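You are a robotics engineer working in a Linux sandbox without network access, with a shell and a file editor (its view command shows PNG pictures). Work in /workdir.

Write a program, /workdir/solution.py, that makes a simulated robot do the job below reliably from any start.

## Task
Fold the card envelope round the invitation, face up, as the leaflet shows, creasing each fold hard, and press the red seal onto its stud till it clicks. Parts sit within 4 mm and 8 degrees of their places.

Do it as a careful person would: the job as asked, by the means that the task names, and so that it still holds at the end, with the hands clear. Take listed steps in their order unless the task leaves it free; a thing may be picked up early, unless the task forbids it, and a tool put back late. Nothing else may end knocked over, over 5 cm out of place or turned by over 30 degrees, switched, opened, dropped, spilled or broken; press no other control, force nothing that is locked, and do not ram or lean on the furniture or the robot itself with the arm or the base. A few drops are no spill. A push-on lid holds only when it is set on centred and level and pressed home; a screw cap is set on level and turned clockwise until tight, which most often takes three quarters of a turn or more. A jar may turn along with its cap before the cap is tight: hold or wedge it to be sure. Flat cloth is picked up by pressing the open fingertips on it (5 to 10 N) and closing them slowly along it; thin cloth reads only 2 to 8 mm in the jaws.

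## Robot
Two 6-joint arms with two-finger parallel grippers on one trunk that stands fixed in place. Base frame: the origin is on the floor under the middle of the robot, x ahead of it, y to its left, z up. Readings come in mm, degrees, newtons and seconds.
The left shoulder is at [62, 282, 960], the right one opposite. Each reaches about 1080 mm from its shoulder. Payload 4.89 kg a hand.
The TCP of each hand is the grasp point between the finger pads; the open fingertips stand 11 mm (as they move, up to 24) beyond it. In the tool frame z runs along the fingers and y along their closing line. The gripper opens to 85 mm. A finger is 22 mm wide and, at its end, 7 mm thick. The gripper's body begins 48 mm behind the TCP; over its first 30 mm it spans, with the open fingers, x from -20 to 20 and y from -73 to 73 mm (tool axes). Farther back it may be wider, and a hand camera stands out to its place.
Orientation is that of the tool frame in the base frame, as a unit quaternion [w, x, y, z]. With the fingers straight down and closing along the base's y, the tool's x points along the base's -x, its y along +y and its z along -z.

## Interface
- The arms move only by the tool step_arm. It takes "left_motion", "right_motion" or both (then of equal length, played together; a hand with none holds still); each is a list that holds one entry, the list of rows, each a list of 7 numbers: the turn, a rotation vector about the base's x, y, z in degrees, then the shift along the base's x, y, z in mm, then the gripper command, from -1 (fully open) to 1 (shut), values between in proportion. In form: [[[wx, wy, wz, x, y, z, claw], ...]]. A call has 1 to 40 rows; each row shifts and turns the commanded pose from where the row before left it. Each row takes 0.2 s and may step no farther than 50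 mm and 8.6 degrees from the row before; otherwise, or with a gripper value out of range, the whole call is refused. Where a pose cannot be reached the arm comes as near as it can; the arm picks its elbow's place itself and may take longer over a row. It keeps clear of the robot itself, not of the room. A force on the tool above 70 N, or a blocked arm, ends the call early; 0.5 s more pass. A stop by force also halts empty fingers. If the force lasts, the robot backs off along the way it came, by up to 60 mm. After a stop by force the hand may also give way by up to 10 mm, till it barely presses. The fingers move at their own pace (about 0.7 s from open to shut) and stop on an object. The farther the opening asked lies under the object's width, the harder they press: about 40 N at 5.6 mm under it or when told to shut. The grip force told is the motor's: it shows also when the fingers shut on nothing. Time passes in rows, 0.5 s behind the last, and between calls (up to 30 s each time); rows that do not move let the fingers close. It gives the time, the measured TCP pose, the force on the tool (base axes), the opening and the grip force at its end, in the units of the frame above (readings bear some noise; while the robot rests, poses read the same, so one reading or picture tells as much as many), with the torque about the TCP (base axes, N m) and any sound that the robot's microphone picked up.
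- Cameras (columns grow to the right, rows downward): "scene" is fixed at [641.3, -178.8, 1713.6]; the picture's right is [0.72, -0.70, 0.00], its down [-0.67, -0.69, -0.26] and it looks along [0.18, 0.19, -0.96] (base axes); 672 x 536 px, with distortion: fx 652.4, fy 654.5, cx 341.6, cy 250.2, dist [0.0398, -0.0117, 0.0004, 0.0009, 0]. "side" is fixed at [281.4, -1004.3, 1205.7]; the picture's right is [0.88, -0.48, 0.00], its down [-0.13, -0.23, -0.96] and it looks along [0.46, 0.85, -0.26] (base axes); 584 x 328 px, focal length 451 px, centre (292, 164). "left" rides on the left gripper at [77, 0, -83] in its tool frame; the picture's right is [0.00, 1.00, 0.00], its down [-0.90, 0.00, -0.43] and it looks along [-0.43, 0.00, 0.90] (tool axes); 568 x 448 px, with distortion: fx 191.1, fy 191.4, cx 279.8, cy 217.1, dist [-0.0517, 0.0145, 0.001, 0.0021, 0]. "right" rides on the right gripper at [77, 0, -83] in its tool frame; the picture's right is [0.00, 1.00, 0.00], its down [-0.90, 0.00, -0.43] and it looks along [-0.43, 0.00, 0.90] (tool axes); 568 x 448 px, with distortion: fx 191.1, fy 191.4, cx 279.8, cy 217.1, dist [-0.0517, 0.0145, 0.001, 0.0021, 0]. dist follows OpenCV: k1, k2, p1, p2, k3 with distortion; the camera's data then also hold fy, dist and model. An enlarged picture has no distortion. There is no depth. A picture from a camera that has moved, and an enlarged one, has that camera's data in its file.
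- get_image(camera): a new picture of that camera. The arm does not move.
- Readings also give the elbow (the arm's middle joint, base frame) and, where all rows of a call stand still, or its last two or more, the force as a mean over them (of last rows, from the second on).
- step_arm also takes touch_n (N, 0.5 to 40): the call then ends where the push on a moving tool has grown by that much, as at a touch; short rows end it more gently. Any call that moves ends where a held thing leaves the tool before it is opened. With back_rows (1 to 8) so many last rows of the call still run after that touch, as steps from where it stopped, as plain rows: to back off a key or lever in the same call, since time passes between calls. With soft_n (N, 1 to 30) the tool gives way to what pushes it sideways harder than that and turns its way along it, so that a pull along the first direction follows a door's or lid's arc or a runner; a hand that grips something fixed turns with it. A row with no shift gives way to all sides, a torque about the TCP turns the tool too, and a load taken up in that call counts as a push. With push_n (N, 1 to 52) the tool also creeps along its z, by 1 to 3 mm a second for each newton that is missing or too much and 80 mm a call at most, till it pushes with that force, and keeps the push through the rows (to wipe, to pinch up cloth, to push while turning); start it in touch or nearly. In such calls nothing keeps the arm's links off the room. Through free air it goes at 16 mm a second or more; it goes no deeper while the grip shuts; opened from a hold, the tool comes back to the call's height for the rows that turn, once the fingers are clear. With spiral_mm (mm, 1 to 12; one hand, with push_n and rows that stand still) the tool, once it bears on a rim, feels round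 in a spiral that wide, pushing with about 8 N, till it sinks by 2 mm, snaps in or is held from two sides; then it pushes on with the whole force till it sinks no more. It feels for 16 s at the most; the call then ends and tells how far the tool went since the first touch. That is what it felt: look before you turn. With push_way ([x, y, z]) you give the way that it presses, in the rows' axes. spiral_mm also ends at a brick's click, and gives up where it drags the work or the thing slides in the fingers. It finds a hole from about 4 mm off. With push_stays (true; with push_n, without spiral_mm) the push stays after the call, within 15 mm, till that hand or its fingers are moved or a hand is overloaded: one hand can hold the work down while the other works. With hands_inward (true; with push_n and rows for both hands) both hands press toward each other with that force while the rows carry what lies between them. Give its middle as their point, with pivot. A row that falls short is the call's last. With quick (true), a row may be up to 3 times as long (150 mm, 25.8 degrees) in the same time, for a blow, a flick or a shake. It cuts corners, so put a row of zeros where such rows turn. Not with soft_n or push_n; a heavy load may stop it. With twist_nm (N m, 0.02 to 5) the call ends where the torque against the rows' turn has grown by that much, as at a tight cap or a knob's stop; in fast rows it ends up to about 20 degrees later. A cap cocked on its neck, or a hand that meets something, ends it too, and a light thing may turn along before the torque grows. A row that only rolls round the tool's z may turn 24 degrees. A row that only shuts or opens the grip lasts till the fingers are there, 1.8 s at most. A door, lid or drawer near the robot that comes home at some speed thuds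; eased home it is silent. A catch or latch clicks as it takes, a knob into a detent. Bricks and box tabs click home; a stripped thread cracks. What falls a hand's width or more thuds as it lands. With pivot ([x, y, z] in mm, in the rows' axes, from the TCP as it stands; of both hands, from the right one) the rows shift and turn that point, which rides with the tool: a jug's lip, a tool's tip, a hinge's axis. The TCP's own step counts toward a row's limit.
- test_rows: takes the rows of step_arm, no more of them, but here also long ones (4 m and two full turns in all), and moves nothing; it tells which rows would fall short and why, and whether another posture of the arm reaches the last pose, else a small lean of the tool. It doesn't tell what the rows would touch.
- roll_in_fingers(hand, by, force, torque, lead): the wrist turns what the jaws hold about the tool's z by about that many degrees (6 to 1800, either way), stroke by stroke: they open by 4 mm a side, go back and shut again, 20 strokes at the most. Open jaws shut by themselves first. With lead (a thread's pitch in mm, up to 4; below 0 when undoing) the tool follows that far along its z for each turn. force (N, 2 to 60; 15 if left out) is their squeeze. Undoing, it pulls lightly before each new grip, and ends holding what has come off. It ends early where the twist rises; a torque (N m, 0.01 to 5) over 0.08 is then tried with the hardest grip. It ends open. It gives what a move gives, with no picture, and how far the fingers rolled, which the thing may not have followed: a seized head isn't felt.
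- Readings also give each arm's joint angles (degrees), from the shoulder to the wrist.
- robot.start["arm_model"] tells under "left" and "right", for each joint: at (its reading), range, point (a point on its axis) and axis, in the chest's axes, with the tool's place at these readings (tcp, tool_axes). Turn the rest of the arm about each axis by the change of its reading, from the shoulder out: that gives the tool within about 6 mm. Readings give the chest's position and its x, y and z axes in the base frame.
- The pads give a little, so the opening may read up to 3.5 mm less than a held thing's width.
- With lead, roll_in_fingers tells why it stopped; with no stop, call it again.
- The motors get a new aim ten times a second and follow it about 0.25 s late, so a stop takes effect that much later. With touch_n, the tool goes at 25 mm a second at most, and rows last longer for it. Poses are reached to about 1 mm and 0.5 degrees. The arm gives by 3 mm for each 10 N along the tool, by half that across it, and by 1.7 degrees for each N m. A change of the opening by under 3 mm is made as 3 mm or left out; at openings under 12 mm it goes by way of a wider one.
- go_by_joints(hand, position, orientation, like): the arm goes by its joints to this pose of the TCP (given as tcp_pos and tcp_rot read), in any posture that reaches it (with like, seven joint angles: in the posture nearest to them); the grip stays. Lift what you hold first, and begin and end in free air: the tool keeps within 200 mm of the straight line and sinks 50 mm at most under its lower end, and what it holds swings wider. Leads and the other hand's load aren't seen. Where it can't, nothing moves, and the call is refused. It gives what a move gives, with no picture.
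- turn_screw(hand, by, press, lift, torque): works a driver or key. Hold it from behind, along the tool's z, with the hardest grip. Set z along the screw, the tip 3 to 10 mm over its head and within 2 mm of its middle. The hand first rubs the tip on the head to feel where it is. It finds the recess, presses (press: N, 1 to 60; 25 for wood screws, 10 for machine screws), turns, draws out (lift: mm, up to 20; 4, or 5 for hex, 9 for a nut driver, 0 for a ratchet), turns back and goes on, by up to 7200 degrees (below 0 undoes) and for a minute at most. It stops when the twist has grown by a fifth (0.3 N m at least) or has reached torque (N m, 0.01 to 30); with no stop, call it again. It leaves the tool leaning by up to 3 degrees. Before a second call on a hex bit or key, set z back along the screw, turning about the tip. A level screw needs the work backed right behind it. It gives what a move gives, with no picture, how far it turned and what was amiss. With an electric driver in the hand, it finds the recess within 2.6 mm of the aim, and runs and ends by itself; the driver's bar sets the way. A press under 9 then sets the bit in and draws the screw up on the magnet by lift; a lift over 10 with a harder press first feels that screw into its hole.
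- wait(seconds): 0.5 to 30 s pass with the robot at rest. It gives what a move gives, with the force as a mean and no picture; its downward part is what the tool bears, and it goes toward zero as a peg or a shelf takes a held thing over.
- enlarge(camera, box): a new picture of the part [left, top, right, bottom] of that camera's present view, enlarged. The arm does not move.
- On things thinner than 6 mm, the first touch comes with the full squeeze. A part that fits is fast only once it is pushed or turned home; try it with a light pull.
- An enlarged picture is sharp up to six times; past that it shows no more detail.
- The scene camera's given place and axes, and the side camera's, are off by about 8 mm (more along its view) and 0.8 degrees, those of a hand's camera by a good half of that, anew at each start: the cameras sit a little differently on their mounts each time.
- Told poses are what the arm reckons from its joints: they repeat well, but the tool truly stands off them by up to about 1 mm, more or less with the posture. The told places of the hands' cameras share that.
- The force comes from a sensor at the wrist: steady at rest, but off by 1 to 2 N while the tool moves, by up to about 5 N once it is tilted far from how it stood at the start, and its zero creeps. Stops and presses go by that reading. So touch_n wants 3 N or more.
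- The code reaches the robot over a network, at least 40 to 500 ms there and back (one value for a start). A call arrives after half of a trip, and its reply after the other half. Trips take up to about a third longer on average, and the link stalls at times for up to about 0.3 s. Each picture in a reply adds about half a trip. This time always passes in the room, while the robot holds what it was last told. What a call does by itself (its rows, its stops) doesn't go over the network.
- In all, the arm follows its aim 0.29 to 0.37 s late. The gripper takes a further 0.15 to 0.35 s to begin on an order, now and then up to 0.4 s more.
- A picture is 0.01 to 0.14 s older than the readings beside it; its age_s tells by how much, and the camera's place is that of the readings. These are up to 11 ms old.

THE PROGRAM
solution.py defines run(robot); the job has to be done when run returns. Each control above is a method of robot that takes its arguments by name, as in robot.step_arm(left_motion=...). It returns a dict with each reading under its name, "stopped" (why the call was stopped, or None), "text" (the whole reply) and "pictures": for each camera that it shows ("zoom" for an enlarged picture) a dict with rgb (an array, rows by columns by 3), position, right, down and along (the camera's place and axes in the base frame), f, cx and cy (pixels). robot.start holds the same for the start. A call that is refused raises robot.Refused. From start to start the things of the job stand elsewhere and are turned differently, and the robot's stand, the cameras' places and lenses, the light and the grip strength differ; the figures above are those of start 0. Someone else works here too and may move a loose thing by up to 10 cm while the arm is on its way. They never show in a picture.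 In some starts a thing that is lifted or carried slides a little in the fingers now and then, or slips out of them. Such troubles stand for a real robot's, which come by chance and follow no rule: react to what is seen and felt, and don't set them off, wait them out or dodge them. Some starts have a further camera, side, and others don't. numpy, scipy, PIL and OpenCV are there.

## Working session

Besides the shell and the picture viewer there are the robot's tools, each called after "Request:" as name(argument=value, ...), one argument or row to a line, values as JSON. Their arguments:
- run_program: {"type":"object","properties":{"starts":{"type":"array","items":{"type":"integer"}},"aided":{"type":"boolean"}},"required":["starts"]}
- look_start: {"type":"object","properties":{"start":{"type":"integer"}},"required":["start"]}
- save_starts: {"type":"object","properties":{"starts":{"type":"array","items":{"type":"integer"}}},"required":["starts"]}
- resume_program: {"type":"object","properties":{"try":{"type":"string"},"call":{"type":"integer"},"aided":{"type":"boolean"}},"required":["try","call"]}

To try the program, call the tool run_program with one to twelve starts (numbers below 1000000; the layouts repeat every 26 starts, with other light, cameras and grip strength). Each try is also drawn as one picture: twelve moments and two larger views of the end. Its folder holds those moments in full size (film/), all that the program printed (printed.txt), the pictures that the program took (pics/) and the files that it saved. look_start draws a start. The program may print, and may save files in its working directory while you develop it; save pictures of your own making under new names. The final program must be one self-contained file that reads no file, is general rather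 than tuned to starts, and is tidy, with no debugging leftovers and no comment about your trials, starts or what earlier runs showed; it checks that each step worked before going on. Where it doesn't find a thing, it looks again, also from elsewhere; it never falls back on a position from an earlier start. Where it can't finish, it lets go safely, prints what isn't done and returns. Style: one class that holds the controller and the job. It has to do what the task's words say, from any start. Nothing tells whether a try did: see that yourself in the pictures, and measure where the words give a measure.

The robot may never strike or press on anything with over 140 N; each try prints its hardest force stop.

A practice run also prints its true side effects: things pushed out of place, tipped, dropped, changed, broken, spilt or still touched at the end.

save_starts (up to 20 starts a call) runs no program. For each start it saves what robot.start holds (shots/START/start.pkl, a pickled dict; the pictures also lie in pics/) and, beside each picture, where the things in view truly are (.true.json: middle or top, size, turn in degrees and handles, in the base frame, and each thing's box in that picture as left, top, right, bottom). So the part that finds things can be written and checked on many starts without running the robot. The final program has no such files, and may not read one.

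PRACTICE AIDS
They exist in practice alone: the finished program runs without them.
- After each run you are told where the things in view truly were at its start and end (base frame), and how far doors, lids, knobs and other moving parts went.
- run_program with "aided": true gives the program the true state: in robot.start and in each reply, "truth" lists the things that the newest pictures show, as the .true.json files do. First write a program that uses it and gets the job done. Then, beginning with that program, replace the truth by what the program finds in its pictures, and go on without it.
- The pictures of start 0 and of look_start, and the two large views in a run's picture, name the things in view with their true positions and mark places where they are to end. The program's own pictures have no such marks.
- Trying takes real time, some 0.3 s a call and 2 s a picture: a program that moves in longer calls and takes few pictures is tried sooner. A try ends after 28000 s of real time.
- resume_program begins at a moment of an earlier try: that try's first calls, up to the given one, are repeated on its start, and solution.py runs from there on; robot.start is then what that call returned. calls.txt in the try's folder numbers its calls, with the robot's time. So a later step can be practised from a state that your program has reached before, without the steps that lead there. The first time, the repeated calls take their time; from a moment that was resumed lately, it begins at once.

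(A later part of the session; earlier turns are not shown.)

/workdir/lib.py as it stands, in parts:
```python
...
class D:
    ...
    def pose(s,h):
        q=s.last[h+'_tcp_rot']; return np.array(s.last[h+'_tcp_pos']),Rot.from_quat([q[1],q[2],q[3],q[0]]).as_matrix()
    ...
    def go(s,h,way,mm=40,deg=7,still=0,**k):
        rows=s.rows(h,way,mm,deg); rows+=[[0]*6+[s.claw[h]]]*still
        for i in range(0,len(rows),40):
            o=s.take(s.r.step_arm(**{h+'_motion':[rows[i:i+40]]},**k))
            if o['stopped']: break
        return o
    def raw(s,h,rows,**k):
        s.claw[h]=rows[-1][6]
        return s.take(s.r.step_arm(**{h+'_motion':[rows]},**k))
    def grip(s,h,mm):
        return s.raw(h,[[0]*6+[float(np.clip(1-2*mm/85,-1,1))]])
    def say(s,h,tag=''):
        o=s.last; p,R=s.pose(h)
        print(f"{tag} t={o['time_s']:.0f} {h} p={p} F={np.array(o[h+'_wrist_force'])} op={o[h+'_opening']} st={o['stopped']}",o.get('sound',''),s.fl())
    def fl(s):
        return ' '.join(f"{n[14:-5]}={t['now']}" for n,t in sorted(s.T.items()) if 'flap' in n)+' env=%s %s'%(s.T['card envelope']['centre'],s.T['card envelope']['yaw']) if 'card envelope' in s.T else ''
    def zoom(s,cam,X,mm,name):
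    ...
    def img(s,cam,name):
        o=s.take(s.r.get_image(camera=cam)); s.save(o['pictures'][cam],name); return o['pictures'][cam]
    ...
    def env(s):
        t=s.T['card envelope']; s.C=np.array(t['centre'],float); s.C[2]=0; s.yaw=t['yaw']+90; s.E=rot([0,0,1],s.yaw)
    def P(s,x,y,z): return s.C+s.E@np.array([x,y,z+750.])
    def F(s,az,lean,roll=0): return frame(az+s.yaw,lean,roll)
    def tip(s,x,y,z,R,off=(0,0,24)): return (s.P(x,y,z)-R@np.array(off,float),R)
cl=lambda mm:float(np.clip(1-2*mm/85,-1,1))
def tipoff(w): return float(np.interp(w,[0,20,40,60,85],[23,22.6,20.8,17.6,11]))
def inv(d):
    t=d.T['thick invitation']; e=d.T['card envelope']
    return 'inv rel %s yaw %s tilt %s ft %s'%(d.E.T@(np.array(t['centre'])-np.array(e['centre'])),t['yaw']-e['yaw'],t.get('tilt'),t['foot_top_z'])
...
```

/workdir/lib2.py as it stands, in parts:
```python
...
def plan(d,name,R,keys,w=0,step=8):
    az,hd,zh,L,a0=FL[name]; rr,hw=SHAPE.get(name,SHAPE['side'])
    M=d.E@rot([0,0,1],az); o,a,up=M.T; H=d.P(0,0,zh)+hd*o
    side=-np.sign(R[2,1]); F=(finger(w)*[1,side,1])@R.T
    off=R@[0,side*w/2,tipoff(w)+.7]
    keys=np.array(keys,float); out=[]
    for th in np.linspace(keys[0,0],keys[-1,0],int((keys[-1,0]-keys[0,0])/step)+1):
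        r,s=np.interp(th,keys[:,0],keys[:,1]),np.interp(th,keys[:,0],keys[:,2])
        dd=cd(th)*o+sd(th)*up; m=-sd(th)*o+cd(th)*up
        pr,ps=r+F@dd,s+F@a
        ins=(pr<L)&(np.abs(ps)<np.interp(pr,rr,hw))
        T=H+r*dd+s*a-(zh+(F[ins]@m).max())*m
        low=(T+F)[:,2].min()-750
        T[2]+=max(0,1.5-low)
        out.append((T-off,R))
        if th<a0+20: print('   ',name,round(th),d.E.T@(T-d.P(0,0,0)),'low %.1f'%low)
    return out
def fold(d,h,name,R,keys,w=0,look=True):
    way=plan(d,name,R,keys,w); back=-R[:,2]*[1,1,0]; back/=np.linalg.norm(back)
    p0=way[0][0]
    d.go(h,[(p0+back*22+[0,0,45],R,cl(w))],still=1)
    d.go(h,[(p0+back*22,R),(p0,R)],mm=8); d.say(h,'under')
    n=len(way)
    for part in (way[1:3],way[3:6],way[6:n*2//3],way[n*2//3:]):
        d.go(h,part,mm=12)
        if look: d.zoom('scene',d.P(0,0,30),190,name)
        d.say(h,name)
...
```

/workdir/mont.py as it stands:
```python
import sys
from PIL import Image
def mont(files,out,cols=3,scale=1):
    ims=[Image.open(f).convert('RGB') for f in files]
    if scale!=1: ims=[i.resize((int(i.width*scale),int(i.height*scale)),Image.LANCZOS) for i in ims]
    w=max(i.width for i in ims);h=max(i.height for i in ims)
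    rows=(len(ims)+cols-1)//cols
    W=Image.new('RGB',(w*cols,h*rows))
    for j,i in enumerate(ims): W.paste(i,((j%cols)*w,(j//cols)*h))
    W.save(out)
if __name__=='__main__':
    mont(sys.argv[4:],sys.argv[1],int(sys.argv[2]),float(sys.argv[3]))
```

View /workdir/view/a.png

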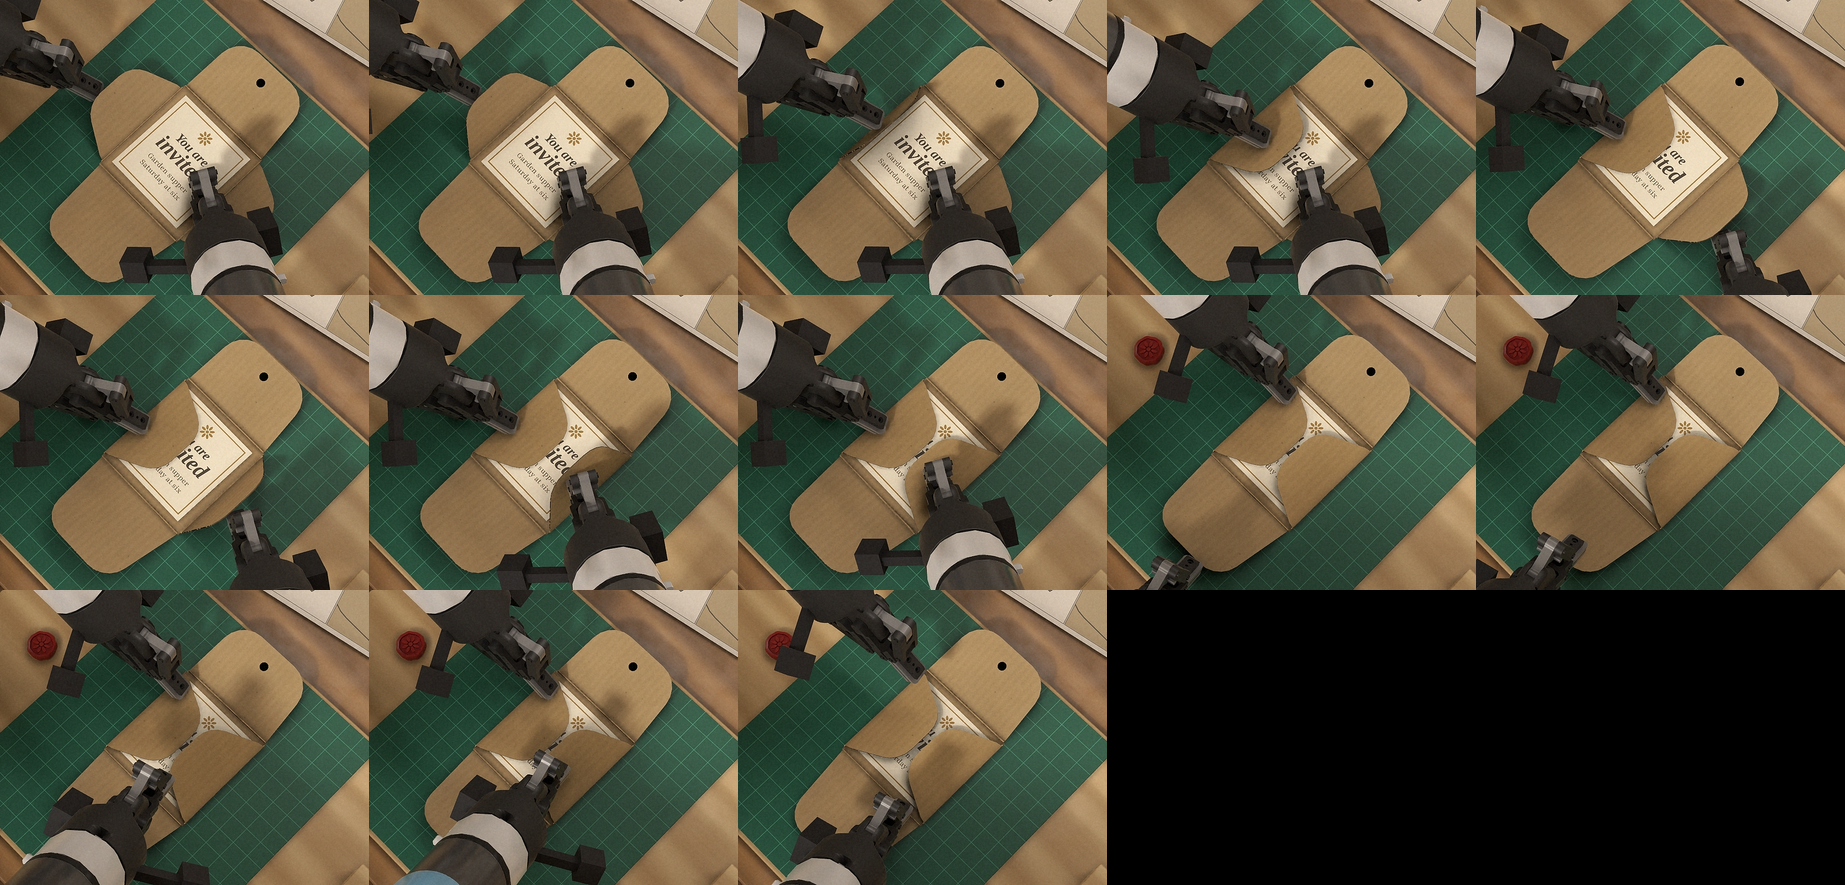

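```bash
cd /workdir; python3 - <<'E'
s=open('lib2.py').read()
s=s[:s.index('def fold(')]
s=s.replace("""        if th<a0+20: print('   ',name,round(th),d.E.T@(T-d.P(0,0,0)),'low %.1f'%low)\n""","""        if not out[1:]: print('   ',name,round(th),d.E.T@(T-d.P(0,0,0)),'low %.1f'%low)\n""")
s+='''
def fold(d,h,name,R,keys,w,look=True):
    d.env()
    way=plan(d,name,R,keys,w); back=-R[:,2]*[1,1,0]; back/=np.linalg.norm(back)
    p0=way[0][0]
    d.go(h,[(p0+back*24+[0,0,50],R,cl(w))],still=1)
    d.go(h,[(p0+back*24,R),(p0,R)],mm=8); d.say(h,'under')
    n=len(way)
    for part in (way[1:4],way[4:n//2],way[n//2:n*3//4],way[n*3//4:]):
        d.go(h,part,mm=12)
        if look: d.zoom('scene',d.P(0,0,30),190,name)
        d.say(h,name)
    d.grip(h,0); d.say(h,'closed')
    p,Q=d.pose(h); d.go(h,[(d.tip(0,0,12,R)[0]*[0,0,1]+p*[1,1,0],R)],mm=8)
def push(d,h,n,rows=5,**k):
    return d.raw(h,[[0]*6+[d.claw[h]]]*rows,push_n=n,push_way=[0,0,-1],**k)
def lift(d,h,mm=45):
    d.raw(h,[[0,0,0,0,0,mm/5,d.claw[h]]]*5)
def poke(d,h,x,y,z,R,n,**k):
    p,Q=d.pose(h); P=d.tip(x,y,z+7,R)[0]
    d.go(h,[(P+[0,0,18],R,1),(P+[0,0,18],R),(P,R)],mm=20); push(d,h,n,**k)
'''
open('lib2.py','w').write(s)
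s=open('lib.py').read()
s=s.replace("""print(f"{tag} t={o['time_s']:.0f} {h} p={p} F={np.array(o[h+'_wrist_force'])} op={o[h+'_opening']} st={o['stopped']}",o.get('sound',''),s.fl())""","""print(f"{tag} {h[0]} p={p} F={np.array(o[h+'_wrist_force'])}",s.fl())""")
s=s.replace("""' '.join(f"{n[14:-5]}={t['now']}" ""","""' '.join(f"{t['now']:.0f}" """).replace("%(s.T['card envelope']['centre'],","%(s.T['card envelope']['centre'][:2],")
open('lib.py','w').write(s)
E
cat > e7.py <<'E'
def run(robot):
    d=D(robot); d.env()
    RR=d.F(65,40,90); RL=d.F(-65,40,-90)
    lift(d,'right')
    poke(d,'right',0,-32,3,RR,12,push_stays=True); d.say('right','hold')
    d.go('left',[d.tip(0,120,70,RL)+(1,)])
    fold(d,'left','left',RL,[(14,47,4),(50,46,4),(130,40,2),(165,26,0)],24)
    push(d,'left',12); d.say('left','press'); lift(d,'left');  d.say('left','after12')
    for x in (0,32,-32): poke(d,'left',x,46,5,RL,35); d.say('left','crease'); lift(d,'left')
    poke(d,'left',0,44,5,RL,12,push_stays=True)
    lift(d,'right')
    fold(d,'right','right',d.F(60,40,90),[(14,47,-4),(50,46,-4),(130,40,-2),(165,26,0)],24)
    push(d,'right',35); d.say('right','press'); lift(d,'right')
    for x in (32,-32): poke(d,'right',x,-46,5,RR,35); d.say('right','crease'); lift(d,'right')
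    RL=d.F(-80,40,-90)
    lift(d,'left')
    poke(d,'left',48,42,5,RL,12,push_stays=True); d.say('left','hold')
    lift(d,'right')
    RR=d.F(15,45,-90)
    d.go('right',[d.tip(-80,-120,130,d.F(40,40,0)),d.tip(-150,-40,80,RR)])
    fold(d,'right','long',RR,[(9,84,24),(45,83,24),(130,77,26),(168,60,28)],24)
    push(d,'right',35); d.say('right','press'); lift(d,'right')
    for y in (35,0,-35): poke(d,'right',-50,y,6,RR,35); d.say('right','crease'); lift(d,'right')
    d.zoom('scene',d.P(0,0,30),190,'long'); d.say('left')
    poke(d,'right',-48,-25,6,d.F(35,40,-90),12,push_stays=True)
    lift(d,'left',70)
    RL=d.F(-65,55,-90)
    fold(d,'left','top',RL,[(9,56,42),(110,56,42),(165,50,32)],60)
    push(d,'left',35); d.say('left','press'); lift(d,'left')
    RL=d.F(-55,40,-90)
    for y in (35,0,-35): poke(d,'left',50,y,7,RL,35); d.say('left','crease'); lift(d,'left')
    lift(d,'right',100); lift(d,'left',80)
    d.zoom('scene',d.P(0,0,30),120,'top'); d.say('left'); print(inv(d))
E
cat lib.py lib2.py e7.py > solution.py
```

```text
(no output)
```

Request:
resume_program(
  try="010_start0",
  call=30,
  aided=true,
)

```text
start 0: the program ran to its end; ended at 244 s after 109 calls; force stops 0; side effects: none; picture: runs/013_start0/film.png
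truly, at the start (base frame, mm): card envelope middle [805.0, 27.0, 751.0], turned -89.0 degrees; thick invitation middle [812.0, -218.0, 789.0], turned -89.0 degrees; red seal middle [782.0, 216.0, 753.0], turned -20.0 degrees; card envelope left flap middle [804.0, 109.0, 759.0], turned to 19.9 degrees (shut 180.0, open 0.0); card envelope long flap middle [700.0, 25.0, 761.0], turned to 13.6 degrees (shut 180.0, open 0.0); envelope board middle [787.0, 26.0, 764.0], turned -89.0 degrees; card envelope right flap middle [807.0, -56.0, 759.0], turned to 19.9 degrees (shut 180.0, open 0.0); card envelope top flap middle [906.0, 28.0, 761.0], turned to 14.6 degrees (shut 180.0, open 0.0)
truly, at the end (base frame, mm): card envelope middle [810.0, 26.0, 751.0], turned -89.0 degrees; thick invitation middle [810.0, 26.0, 752.0], turned -90.0 degrees; red seal middle [782.0, 216.0, 753.0], turned -20.0 degrees; card envelope top flap middle [835.0, 26.0, 761.0], turned to 174.8 degrees (shut 180.0, open 0.0); card envelope long flap middle [790.0, 26.0, 757.0], turned to 178.0 degrees (shut 180.0, open 0.0); card envelope right flap middle [810.0, -8.0, 755.0], turned to 178.2 degrees (shut 180.0, open 0.0); envelope board middle [788.0, 26.0, 764.0], turned -89.0 degrees; card envelope left flap middle [809.0, 61.0, 755.0], turned to 178.2 degrees (shut 180.0, open 0.0); envelope leaflet middle [1134.0, -64.0, 873.0], turned -79.0 degrees
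truly, parts that move: card envelope left flap turns from 180 (shut) to 0 (open) degrees: 19.9 at the start, 16 to 180.1 on the way, 178.2 at the end; card envelope long flap turns from 180 (shut) to 0 (open) degrees: 13.6 at the start, 13.6 to 180.1 on the way, 178 at the end; card envelope right flap turns from 180 (shut) to 0 (open) degrees: 19.9 at the start, 19.4 to 180.1 on the way, 178.2 at the end; card envelope top flap turns from 180 (shut) to 0 (open) degrees: 14.6 at the start, 14.6 to 180.1 on the way, 174.8 at the end

closed r p=[804.8 -13.6 789.8] F=[-0.3 -0.7  1.7] 180 15 159 15 env=[807.0, 27.0] -89.0
press r p=[805.2 -13.7 774.8] F=[-6.2 -1.8 32.5] 180 20 180 15 env=[807.0, 27.0] -89.0
crease r p=[833.9 -32.6 774.9] F=[-7.2 -0.4 34.4] 180 19 180 18 env=[808.0, 27.0] -89.0
crease r p=[770.5 -33.9 774.8] F=[-5.7 -1.  32.8] 180 23 180 16 env=[808.0, 28.0] -88.0
hold l p=[851.8  85.5 774. ] F=[-1.1  1.6 11.7] 180 15 171 16 env=[808.0, 27.0] -89.0
    long 9 [-147.5  -24.     6.9] low 4.1
under r p=[654.9  -3.9 782. ] F=[-1.1 -0.7  0.2] 180 15 171 16 env=[808.0, 27.0] -88.0
long r p=[666.1  -4.  819.5] F=[-0.9 -0.9  0. ] 180 33 171 16 env=[808.0, 27.0] -88.0
long r p=[724.5  -2.9 857.4] F=[-1.1 -0.9  0.4] 180 84 171 16 env=[808.0, 27.0] -88.0
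long r p=[779.7  -1.  843.9] F=[-1.5 -0.9  0.6] 180 126 171 16 env=[808.0, 27.0] -88.0
long r p=[795.4  -3.2 796.3] F=[-0.7 -1.   1.2] 180 170 173 16 env=[808.0, 27.0] -88.0
closed r p=[795.8  -4.  795.4] F=[-0.8 -1.   1. ] 180 164 171 16 env=[808.0, 27.0] -88.0
press r p=[795.5  -3.2 775.9] F=[-6.6 -2.7 33.7] 180 180 180 16 env=[809.0, 28.0] -88.0
crease r p=[740.7  56.1 775.9] F=[-3.8 -3.8 33.8] 180 180 180 16 env=[809.0, 28.0] -89.0
crease r p=[741.2  21.1 775.8] F=[-5.7 -2.7 32.8] 180 180 180 16 env=[809.0, 28.0] -88.0
crease r p=[743.  -14.6 775.9] F=[-4.9 -3.4 33.2] 180 180 180 16 env=[809.0, 28.0] -88.0
 l p=[852.4  86.3 774.1] F=[-1.7  1.4 11.7] 180 180 179 16 env=[809.0, 28.0] -88.0
    top 9 [121.5  42.    4.9] low -10.9
under l p=[930.8  73.2 791.4] F=[-1.2  3.7  1.2] 180 180 180 22 env=[810.0, 27.0] -89.0
top l p=[932.7  71.4 798.2] F=[-0.9  1.7 -1.6] 180 180 180 30 env=[810.0, 27.0] -89.0
top l p=[900.7  71.4 842.3] F=[ 0.2  1.6 -1.4] 180 180 180 83 env=[811.0, 27.0] -89.0
top l p=[856.5  66.6 843.1] F=[ 0.2  1.6 -1.1] 180 180 180 125 env=[811.0, 28.0] -89.0
top l p=[827.1  58.8 812. ] F=[ 0.   1.9 -1.2] 180 180 180 167 env=[811.0, 28.0] -89.0
closed l p=[827.7  58.4 812. ] F=[-0.1  1.2 -1.5] 180 180 180 144 env=[811.0, 28.0] -89.0
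press l p=[826.9  59.2 775.2] F=[-3.8  0.9 35.1] 180 180 180 180 env=[811.0, 27.0] -89.0
crease l p=[850.7  77.1 777. ] F=[-5.9  1.  32.4] 180 180 180 180 env=[811.0, 27.0] -89.0
crease l p=[850.8  42.3 777.2] F=[-6.   1.6 32.6] 180 180 180 180 env=[811.0, 27.0] -89.0
crease l p=[853.2   9.2 777. ] F=[-1.1  7.8 31.5] 180 180 180 180 env=[810.0, 26.0] -89.0
 l p=[852.7  10.3 880. ] F=[ 0.5 11.4 -6.6] 178 178 178 175 env=[810.0, 26.0] -89.0
inv rel [0. 0. 1.] yaw -1.0 tilt 0 ft [752.0, 753.0]
```

```bash
cd /workdir/runs/013_start0; head -n 22 printed.txt; python3 /workdir/mont.py /workdir/view/a.png 6 0.45 $(ls z*.png | tail -n 18); tail -1 calls.txt
```

```text
hold r p=[800.6 -19.1 773.5] F=[-2.1 -0.6 12.1] 16 14 20 15 env=[806.0, 27.0] -89.0
    left 14 [ -4.  107.9   4.1] low -1.6
under l p=[797.6 139.4 779.3] F=[-1.1  1.6 -0.7] 17 14 20 15 env=[806.0, 27.0] -89.0
left l p=[798.4 132.  800.9] F=[-0.6  1.6 -1.6] 40 14 20 15 env=[806.0, 27.0] -89.0
left l p=[798.7 105.2 819.7] F=[-0.2  1.7 -0.6] 80 14 20 15 env=[806.0, 27.0] -89.0
left l p=[800.3  74.5 815.9] F=[-0.5  1.9 -1.6] 122 14 20 15 env=[806.0, 27.0] -89.0
left l p=[803.5  66.8 790.4] F=[-0.8  1.6 -0.6] 165 14 20 15 env=[806.0, 27.0] -89.0
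closed l p=[803.2  66.7 790.8] F=[-0.4  1.4 -0.6] 156 14 20 15 env=[806.0, 27.0] -89.0
press l p=[803.2  67.1 774.2] F=[-2.2  1.4 10.9] 180 14 20 15 env=[806.0, 27.0] -89.0
after12 l p=[803.2  67.7 813.2] F=[ 0.3  1.1 -1.2] 147 14 20 15 env=[806.0, 27.0] -89.0
crease l p=[798.1  87.  774.2] F=[-7.5  1.4 32.9] 180 14 20 15 env=[806.0, 27.0] -89.0
crease l p=[830.4  87.4 774. ] F=[-6.9  1.7 33.8] 180 14 20 15 env=[806.0, 27.0] -89.0
crease l p=[766.5  86.2 774.3] F=[-6.   1.1 33.5] 180 14 20 15 env=[806.0, 27.0] -89.0
    right 14 [  -4.  -108.2    4.1] low -3.0
under r p=[801.8 -86.3 780.2] F=[-0.8 -2.3  2.8] 180 15 19 15 env=[807.0, 27.0] -89.0
right r p=[801.9 -78.8 798.8] F=[-0.1 -0.8  0.6] 180 15 39 15 env=[807.0, 27.0] -89.0
right r p=[802.5 -52.  819.6] F=[-0.1 -1.1  0.8] 180 15 81 15 env=[807.0, 27.0] -89.0
right r p=[802.7 -20.1 816.7] F=[-0.4 -0.9  1.2] 180 15 124 15 env=[807.0, 27.0] -89.0
right r p=[805.1 -13.4 790.7] F=[-0.4 -0.4  1.7] 180 15 167 15 env=[807.0, 27.0] -89.0
closed r p=[804.8 -13.6 789.8] F=[-0.3 -0.7  1.7] 180 15 159 15 env=[807.0, 27.0] -89.0
press r p=[805.2 -13.7 774.8] F=[-6.2 -1.8 32.5] 180 20 180 15 env=[807.0, 27.0] -89.0
crease r p=[833.9 -32.6 774.9] F=[-7.2 -0.4 34.4] 180 19 180 18 env=[808.0, 27.0] -89.0
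139 244.1 s enlarge
```

View /workdir/view/a.png

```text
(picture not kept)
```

```bash
cd /workdir; cat > e8.py <<'E'
def run(robot):
    d=D(robot); d.env()
    d.go('right',[d.tip(-150,-250,200,d.F(20,20,0))])
    lift(d,'left',50)
    V=d.F(0,0,0); h='left'
    d.go(h,[d.tip(0,60,130,V)+(cl(50),)],still=2)
    d.img(h,'over'); d.zoom(h,d.P(0,0,5),90,'overz'); d.zoom('side',d.P(0,0,5),80,'side'); d.say(h)
    S=np.array(d.T['red seal']['centre']); S[2]=748
    d.go(h,[(S+[0,0,90],V)],still=2); d.zoom(h,S+[0,0,11],45,'seal')
    d.go(h,[(S+[0,0,tipoff(33)+.9+2.5],V)],mm=12,still=2); d.say(h,'at seal')
    o=d.grip(h,0); print(o['left_opening'],o['left_finger_force']); d.say(h,'grip')
    d.go(h,[(S+[0,0,90],V)],mm=15,still=1); d.img(h,'held'); p,R=d.pose(h); d.zoom(h,p+[0,0,-14],40,'heldz'); print(d.T['red seal'],p)
    rel=np.array(d.T['red seal']['centre'])-p
    d.go('right',[(d.P(-100,-150,130),d.F(0,60,0))]); d.zoom('right',p+[0,0,-20],35,'under')
    d.go('right',[d.tip(-150,-250,200,d.F(20,20,0))])
    G=d.P(5,0,0)-rel*[1,1,0]
    d.go(h,[(G+[0,0,90],V),(G+[0,0,55],V)],mm=20,still=2); d.zoom(h,d.P(5,0,20),50,'above'); d.say(h,'above')
    d.go(h,[(G+[0,0,20],V)],mm=1.5,touch_n=4); d.say(h,'touch'); d.zoom(h,d.P(5,0,20),50,'touch'); print(d.T['red seal'])
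    for n in (8,15,25,35,45):
        o=push(d,h,n); d.say(h,f'push{n}'); print([k for k in o if 'sound' in k])
    d.zoom('side',d.P(0,0,5),80,'side');print(d.T['red seal'])
    d.grip(h,50); lift(d,h,90); d.zoom(h,d.P(0,0,5),90,'done'); d.zoom('side',d.P(0,0,5),80,'side'); d.say(h); print(d.T['red seal'])
E
cat lib.py lib2.py e8.py > solution.py
```

```text
(no output)
```

Request:
resume_program(
  try="013_start0",
  call=139,
  aided=true,
)

```text
start 0: the program ran to its end; ended at 297 s after 31 calls; force stops 0; side effects: none; picture: runs/014_start0/film.png
truly, at the start (base frame, mm): card envelope middle [805.0, 27.0, 751.0], turned -89.0 degrees; thick invitation middle [812.0, -218.0, 789.0], turned -89.0 degrees; red seal middle [782.0, 216.0, 753.0], turned -20.0 degrees; card envelope left flap middle [804.0, 109.0, 759.0], turned to 19.9 degrees (shut 180.0, open 0.0); card envelope long flap middle [700.0, 25.0, 761.0], turned to 13.6 degrees (shut 180.0, open 0.0); envelope board middle [787.0, 26.0, 764.0], turned -89.0 degrees; card envelope right flap middle [807.0, -56.0, 759.0], turned to 19.9 degrees (shut 180.0, open 0.0); card envelope top flap middle [906.0, 28.0, 761.0], turned to 14.6 degrees (shut 180.0, open 0.0)
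truly, at the end (base frame, mm): card envelope middle [811.0, 38.0, 751.0], turned -88.0 degrees; red seal middle [724.0, 205.0, 753.0], turned -15.0 degrees; card envelope top flap middle [836.0, 39.0, 761.0], turned to 174.9 degrees (shut 180.0, open 0.0); card envelope right flap middle [812.0, 4.0, 755.0], turned to 178.2 degrees (shut 180.0, open 0.0); card envelope left flap middle [810.0, 73.0, 755.0], turned to 178.2 degrees (shut 180.0, open 0.0); card envelope long flap middle [791.0, 38.0, 757.0], turned to 177.9 degrees (shut 180.0, open 0.0); envelope board middle [788.0, 26.0, 764.0], turned -89.0 degrees; envelope leaflet middle [1134.0, -64.0, 873.0], turned -79.0 degrees
truly, parts that move: card envelope left flap turns from 180 (shut) to 0 (open) degrees: 19.9 at the start, 16 to 180.1 on the way, 178.2 at the end; card envelope long flap turns from 180 (shut) to 0 (open) degrees: 13.6 at the start, 13.6 to 180.1 on the way, 177.9 at the end; card envelope right flap turns from 180 (shut) to 0 (open) degrees: 19.9 at the start, 19.4 to 180.1 on the way, 178.2 at the end; card envelope top flap turns from 180 (shut) to 0 (open) degrees: 14.6 at the start, 14.6 to 180.1 on the way, 174.9 at the end
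 l p=[808.8  85.8 904.1] F=[-0.7 -0.1 -0.1] 178 178 178 175 env=[810.0, 26.0] -89.0
at seal l p=[781.9 215.8 774.3] F=[-0.1 -0.4 -0.4] 178 178 178 175 env=[810.0, 26.0] -89.0
0.0 32.1
grip l p=[781.8 215.8 774.2] F=[ 0.  -0.1 -0.4] 178 178 178 175 env=[810.0, 26.0] -89.0
{'name': 'red seal', 'centre': [723.0, 205.0, 753.0], 'size': [33.0, 33.0, 11.0], 'yaw': -15.0, 'tilt': 0, 'foot_top_z': [748.0, 759.0]} [781.9 215.8 837.9]
zoom refused under 591 is not a number from 0 to 568
above l p=[874.4  36.2 805.3] F=[-0.7 -0.3  0.5] 178 178 178 175 env=[810.0, 26.0] -89.0
   >> stopped in row 20 (left hand): the force on the tool changed by as much as was asked; the commanded pose now lies on the row's line, as far along as the tool got
touch l p=[874.5  36.  780.8] F=[-1.4 -0.1  1.5] 179 180 179 180 env=[810.0, 26.0] -89.0
{'name': 'red seal', 'centre': [723.0, 205.0, 753.0], 'size': [33.0, 33.0, 11.0], 'yaw': -15.0, 'tilt': 0, 'foot_top_z': [748.0, 759.0]}
push8 l p=[874.6  35.8 780.7] F=[-2.   0.4  7.4] 179 180 179 180 env=[810.0, 26.0] -89.0
[]
push15 l p=[874.6  36.1 780.6] F=[-1.2 -0.3 14.1] 179 180 179 180 env=[810.0, 26.0] -89.0
[]
push25 l p=[874.9  36.1 780.4] F=[-3.3  0.6 25.6] 179 180 179 180 env=[810.0, 26.0] -89.0
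[]
push35 l p=[876.2  35.9 780.4] F=[-5.4  1.3 35.7] 179 180 179 180 env=[811.0, 26.0] -89.0
[]
push45 l p=[876.8  35.7 780.4] F=[-3.9  1.6 45.2] 179 180 179 180 env=[812.0, 26.0] -89.0
[]
{'name': 'red seal', 'centre': [724.0, 205.0, 753.0], 'size': [33.0, 33.0, 11.0], 'yaw': -15.0, 'tilt': 0, 'foot_top_z': [748.0, 759.0]}
 l p=[874.5  36.5 843.8] F=[-0.8 -0.2 -0.5] 178 178 178 175 env=[811.0, 38.0] -88.0
{'name': 'red seal', 'centre': [724.0, 205.0, 753.0], 'size': [33.0, 33.0, 11.0], 'yaw': -15.0, 'tilt': 0, 'foot_top_z': [748.0, 759.0]}
```

```bash
cd /workdir/runs/014_start0; head -n 8 printed.txt | cut -c1-250; python3 /workdir/mont.py /workdir/view/a.png 4 0.75 z*.png; cat calls.txt | tail -32 | tr '\n' ';'
```

```text
 l p=[808.8  85.8 904.1] F=[-0.7 -0.1 -0.1] 178 178 178 175 env=[810.0, 26.0] -89.0
at seal l p=[781.9 215.8 774.3] F=[-0.1 -0.4 -0.4] 178 178 178 175 env=[810.0, 26.0] -89.0
0.0 32.1
grip l p=[781.8 215.8 774.2] F=[ 0.  -0.1 -0.4] 178 178 178 175 env=[810.0, 26.0] -89.0
{'name': 'red seal', 'centre': [723.0, 205.0, 753.0], 'size': [33.0, 33.0, 11.0], 'yaw': -15.0, 'tilt': 0, 'foot_top_z': [748.0, 759.0]} [781.9 215.8 837.9]
zoom refused under 591 is not a number from 0 to 568
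above l p=[874.4  36.2 805.3] F=[-0.7 -0.3  0.5] 178 178 178 175 env=[810.0, 26.0] -89.0
   >> stopped in row 20 (left hand): the force on the tool changed by as much as was asked; the commanded pose now lies on the row's line, as far along as the tool got
138 243.9 s step_arm;139 244.1 s enlarge;140 248.2 s step_arm;141 250.2 s step_arm;142 253.2 s step_arm;143 253.4 s get_image;144 253.9 s enlarge;145 254.4 s get_image;146 254.8 s enlarge;147 257.3 s step_arm;148 257.6 s enlarge;149 261.3 s step_arm;150 263.0 s step_arm;151 265.3 s step_arm;152 265.6 s get_image;153 266.1 s enlarge;154 268.7 s step_arm;155 271.3 s step_arm;156 275.3 s step_arm;157 275.6 s enlarge;158 280.5 s step_arm;159 280.7 s enlarge;160 282.9 s step_arm;161 284.9 s step_arm;162 286.8 s step_arm;163 288.7 s step_arm;164 290.6 s step_arm;165 290.9 s enlarge;166 293.6 s step_arm;167 295.6 s step_arm;168 295.9 s enlarge;169 296.4 s enlarge;
```

View /workdir/view/a.png

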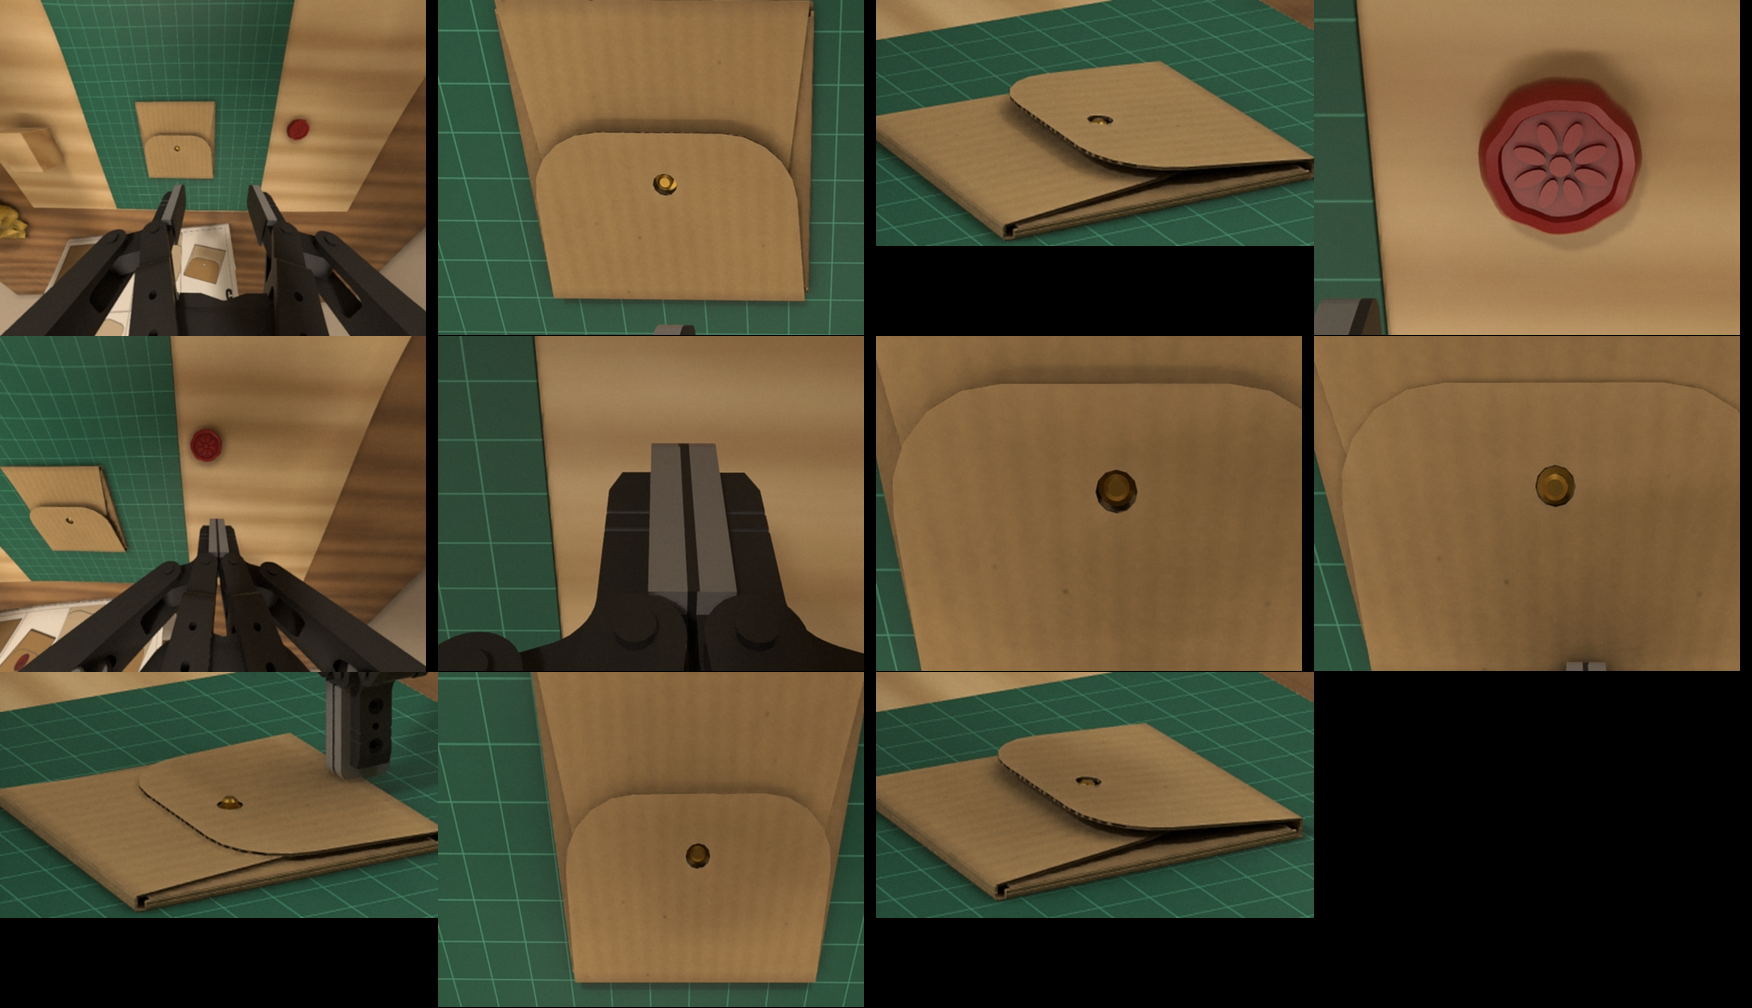

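```bash
cd /workdir; cat > e8.py <<'E'
def run(robot):
    d=D(robot); d.img('left','a'); d.env()
    V=d.F(0,0,0); h='left'
    lift(d,h,50)
    S=np.array(d.T['red seal']['centre']); S[2]=748
    d.go(h,[(S+[0,0,70],V,cl(55))],still=2)
    d.go(h,[(S+[0,0,tipoff(33)+.9+2.5],V)],mm=12,still=2); d.say(h,'at seal'); d.zoom(h,S+[0,0,8],45,'seal'); print(d.T['red seal'])
    o=d.grip(h,0); print(o['left_opening'],o['left_finger_force']); d.say(h,'grip')
    d.go(h,[(S+[0,0,90],V)],mm=15,still=1); p,R=d.pose(h); d.zoom(h,p+[0,0,-14],40,'heldz'); print(d.T['red seal'],p)
    rel=np.array(d.T['red seal']['centre'])-p
    G=d.P(5,0,0)-rel*[1,1,0]
    d.go(h,[(G+[0,0,90],V),(G+[0,0,55],V)],mm=20,still=2); d.zoom(h,d.P(5,0,20),50,'above'); d.say(h,'above')
    d.go(h,[(G+[0,0,20],V)],mm=1.5,touch_n=4); d.say(h,'touch'); d.zoom(h,d.P(5,0,20),50,'touch'); print(d.T['red seal'])
    for n in (8,15,25,35,45):
        o=push(d,h,n); d.say(h,f'push{n}'); print([k for k in o if 'sound' in k])
    d.zoom('side',d.P(0,0,5),80,'side');print(d.T['red seal'])
    push(d,h,2); d.say(h,'unload')
    d.grip(h,50); lift(d,h,90); d.zoom(h,d.P(0,0,5),90,'done'); d.zoom('side',d.P(0,0,5),80,'side'); d.say(h); print(d.T['red seal'])
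E
cat lib.py lib2.py e8.py > solution.py
```

```text
(no output)
```

Request:
resume_program(
  try="014_start0",
  call=149,
  aided=true,
)

```text
start 0: the program ran to its end; ended at 300 s after 24 calls; force stops 0; side effects: none; picture: runs/015_start0/film.png
truly, at the start (base frame, mm): card envelope middle [805.0, 27.0, 751.0], turned -89.0 degrees; thick invitation middle [812.0, -218.0, 789.0], turned -89.0 degrees; red seal middle [782.0, 216.0, 753.0], turned -20.0 degrees; card envelope left flap middle [804.0, 109.0, 759.0], turned to 19.9 degrees (shut 180.0, open 0.0); card envelope long flap middle [700.0, 25.0, 761.0], turned to 13.6 degrees (shut 180.0, open 0.0); envelope board middle [787.0, 26.0, 764.0], turned -89.0 degrees; card envelope right flap middle [807.0, -56.0, 759.0], turned to 19.9 degrees (shut 180.0, open 0.0); card envelope top flap middle [906.0, 28.0, 761.0], turned to 14.6 degrees (shut 180.0, open 0.0)
truly, at the end (base frame, mm): card envelope middle [827.0, 6.0, 751.0], turned -91.0 degrees; red seal middle [815.0, 25.0, 763.0], turned -14.0 degrees; card envelope long flap middle [807.0, 6.0, 756.0], turned to 179.8 degrees (shut 180.0, open 0.0); card envelope left flap middle [827.0, 41.0, 754.0], turned to 179.4 degrees (shut 180.0, open 0.0); card envelope top flap middle [852.0, 5.0, 757.0], turned to 180.1 degrees (shut 180.0, open 0.0); envelope board middle [788.0, 26.0, 764.0], turned -89.0 degrees; card envelope right flap middle [826.0, -28.0, 754.0], turned to 179.4 degrees (shut 180.0, open 0.0); envelope leaflet middle [1134.0, -64.0, 873.0], turned -79.0 degrees
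truly, parts that move: card envelope left flap turns from 180 (shut) to 0 (open) degrees: 19.9 at the start, 19.9 to 179.4 on the way, 179.4 at the end; card envelope long flap turns from 180 (shut) to 0 (open) degrees: 13.6 at the start, 13.6 to 179.8 on the way, 179.8 at the end; card envelope right flap turns from 180 (shut) to 0 (open) degrees: 19.9 at the start, 19.9 to 179.4 on the way, 179.4 at the end; card envelope top flap turns from 180 (shut) to 0 (open) degrees: 14.6 at the start, 14.6 to 180.1 on the way, 180.1 at the end
at seal l p=[722.7 205.4 772.7] F=[-0.7 -0.1 -0.1] 178 178 178 175 env=[810.0, 26.0] -89.0
{'name': 'red seal', 'centre': [723.0, 205.0, 753.0], 'size': [33.0, 33.0, 11.0], 'yaw': -15.0, 'tilt': 0, 'foot_top_z': [748.0, 759.0]}
32.8 39.5
grip l p=[722.7 205.5 772.9] F=[-0.8 -0.1  0. ] 178 178 178 175 env=[810.0, 26.0] -89.0
{'name': 'red seal', 'centre': [724.0, 205.0, 819.0], 'size': [33.0, 33.0, 11.0], 'yaw': -15.0, 'tilt': 0, 'foot_top_z': [813.0, 824.0]} [723.  205.  838.1]
above l p=[814.4  25.5 805. ] F=[-0.6  0.7  0.5] 178 178 178 175 env=[810.0, 26.0] -89.0
   >> stopped in row 18 (left hand): the force on the tool changed by as much as was asked; the commanded pose now lies on the row's line, as far along as the tool got
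touch l p=[814.6  25.4 782.5] F=[-1.  -0.5  1.1] 179 180 179 180 env=[828.0, 6.0] -91.0
{'name': 'red seal', 'centre': [815.0, 25.0, 763.0], 'size': [33.0, 33.0, 11.0], 'yaw': -15.0, 'tilt': 0, 'foot_top_z': [758.0, 769.0]}
push8 l p=[814.8  25.5 782.3] F=[ 0.  -1.3  7.2] 179 180 179 180 env=[828.0, 6.0] -91.0
[]
push15 l p=[815.5  25.3 782.3] F=[-2.4  0.  14.2] 179 180 179 180 env=[828.0, 6.0] -91.0
[]
push25 l p=[816.   24.9 782.2] F=[-2.1  0.8 24.5] 179 180 179 180 env=[829.0, 6.0] -91.0
[]
push35 l p=[816.5  24.7 781.9] F=[-3.   0.8 34.5] 179 180 179 180 env=[829.0, 5.0] -91.0
[]
push45 l p=[817.2  24.3 779.7] F=[-4.1  1.2 44.2] 179 180 179 180 env=[830.0, 5.0] -91.0
[]
{'name': 'red seal', 'centre': [818.0, 24.0, 763.0], 'size': [33.0, 33.0, 11.0], 'yaw': -15.0, 'tilt': 0, 'foot_top_z': [757.0, 768.0]}
unload l p=[814.5  25.3 780.2] F=[-0.7  0.   3.6] 179 180 179 180 env=[827.0, 6.0] -91.0
 l p=[814.7  25.4 868.1] F=[-1.  -0.5 -0.6] 179 180 179 180 env=[827.0, 6.0] -91.0
{'name': 'red seal', 'centre': [815.0, 25.0, 763.0], 'size': [33.0, 33.0, 11.0], 'yaw': -14.0, 'tilt': 0, 'foot_top_z': [758.0, 769.0]}
```

```bash
cd /workdir/runs/015_start0; python3 /workdir/mont.py /workdir/view/a.png 4 0.7 z*.png; cat calls.txt | tail -24 | tr '\n' ';'
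```

```text
150 261.5 s get_image;151 263.8 s step_arm;152 265.5 s step_arm;153 267.6 s step_arm;154 267.8 s enlarge;155 270.5 s step_arm;156 272.6 s step_arm;157 272.8 s enlarge;158 277.0 s step_arm;159 277.3 s enlarge;160 282.0 s step_arm;161 282.2 s enlarge;162 284.4 s step_arm;163 286.4 s step_arm;164 288.3 s step_arm;165 290.2 s step_arm;166 292.1 s step_arm;167 292.3 s get_image;168 292.7 s enlarge;169 294.9 s step_arm;170 296.8 s step_arm;171 298.8 s step_arm;172 299.0 s enlarge;173 299.5 s enlarge;
```

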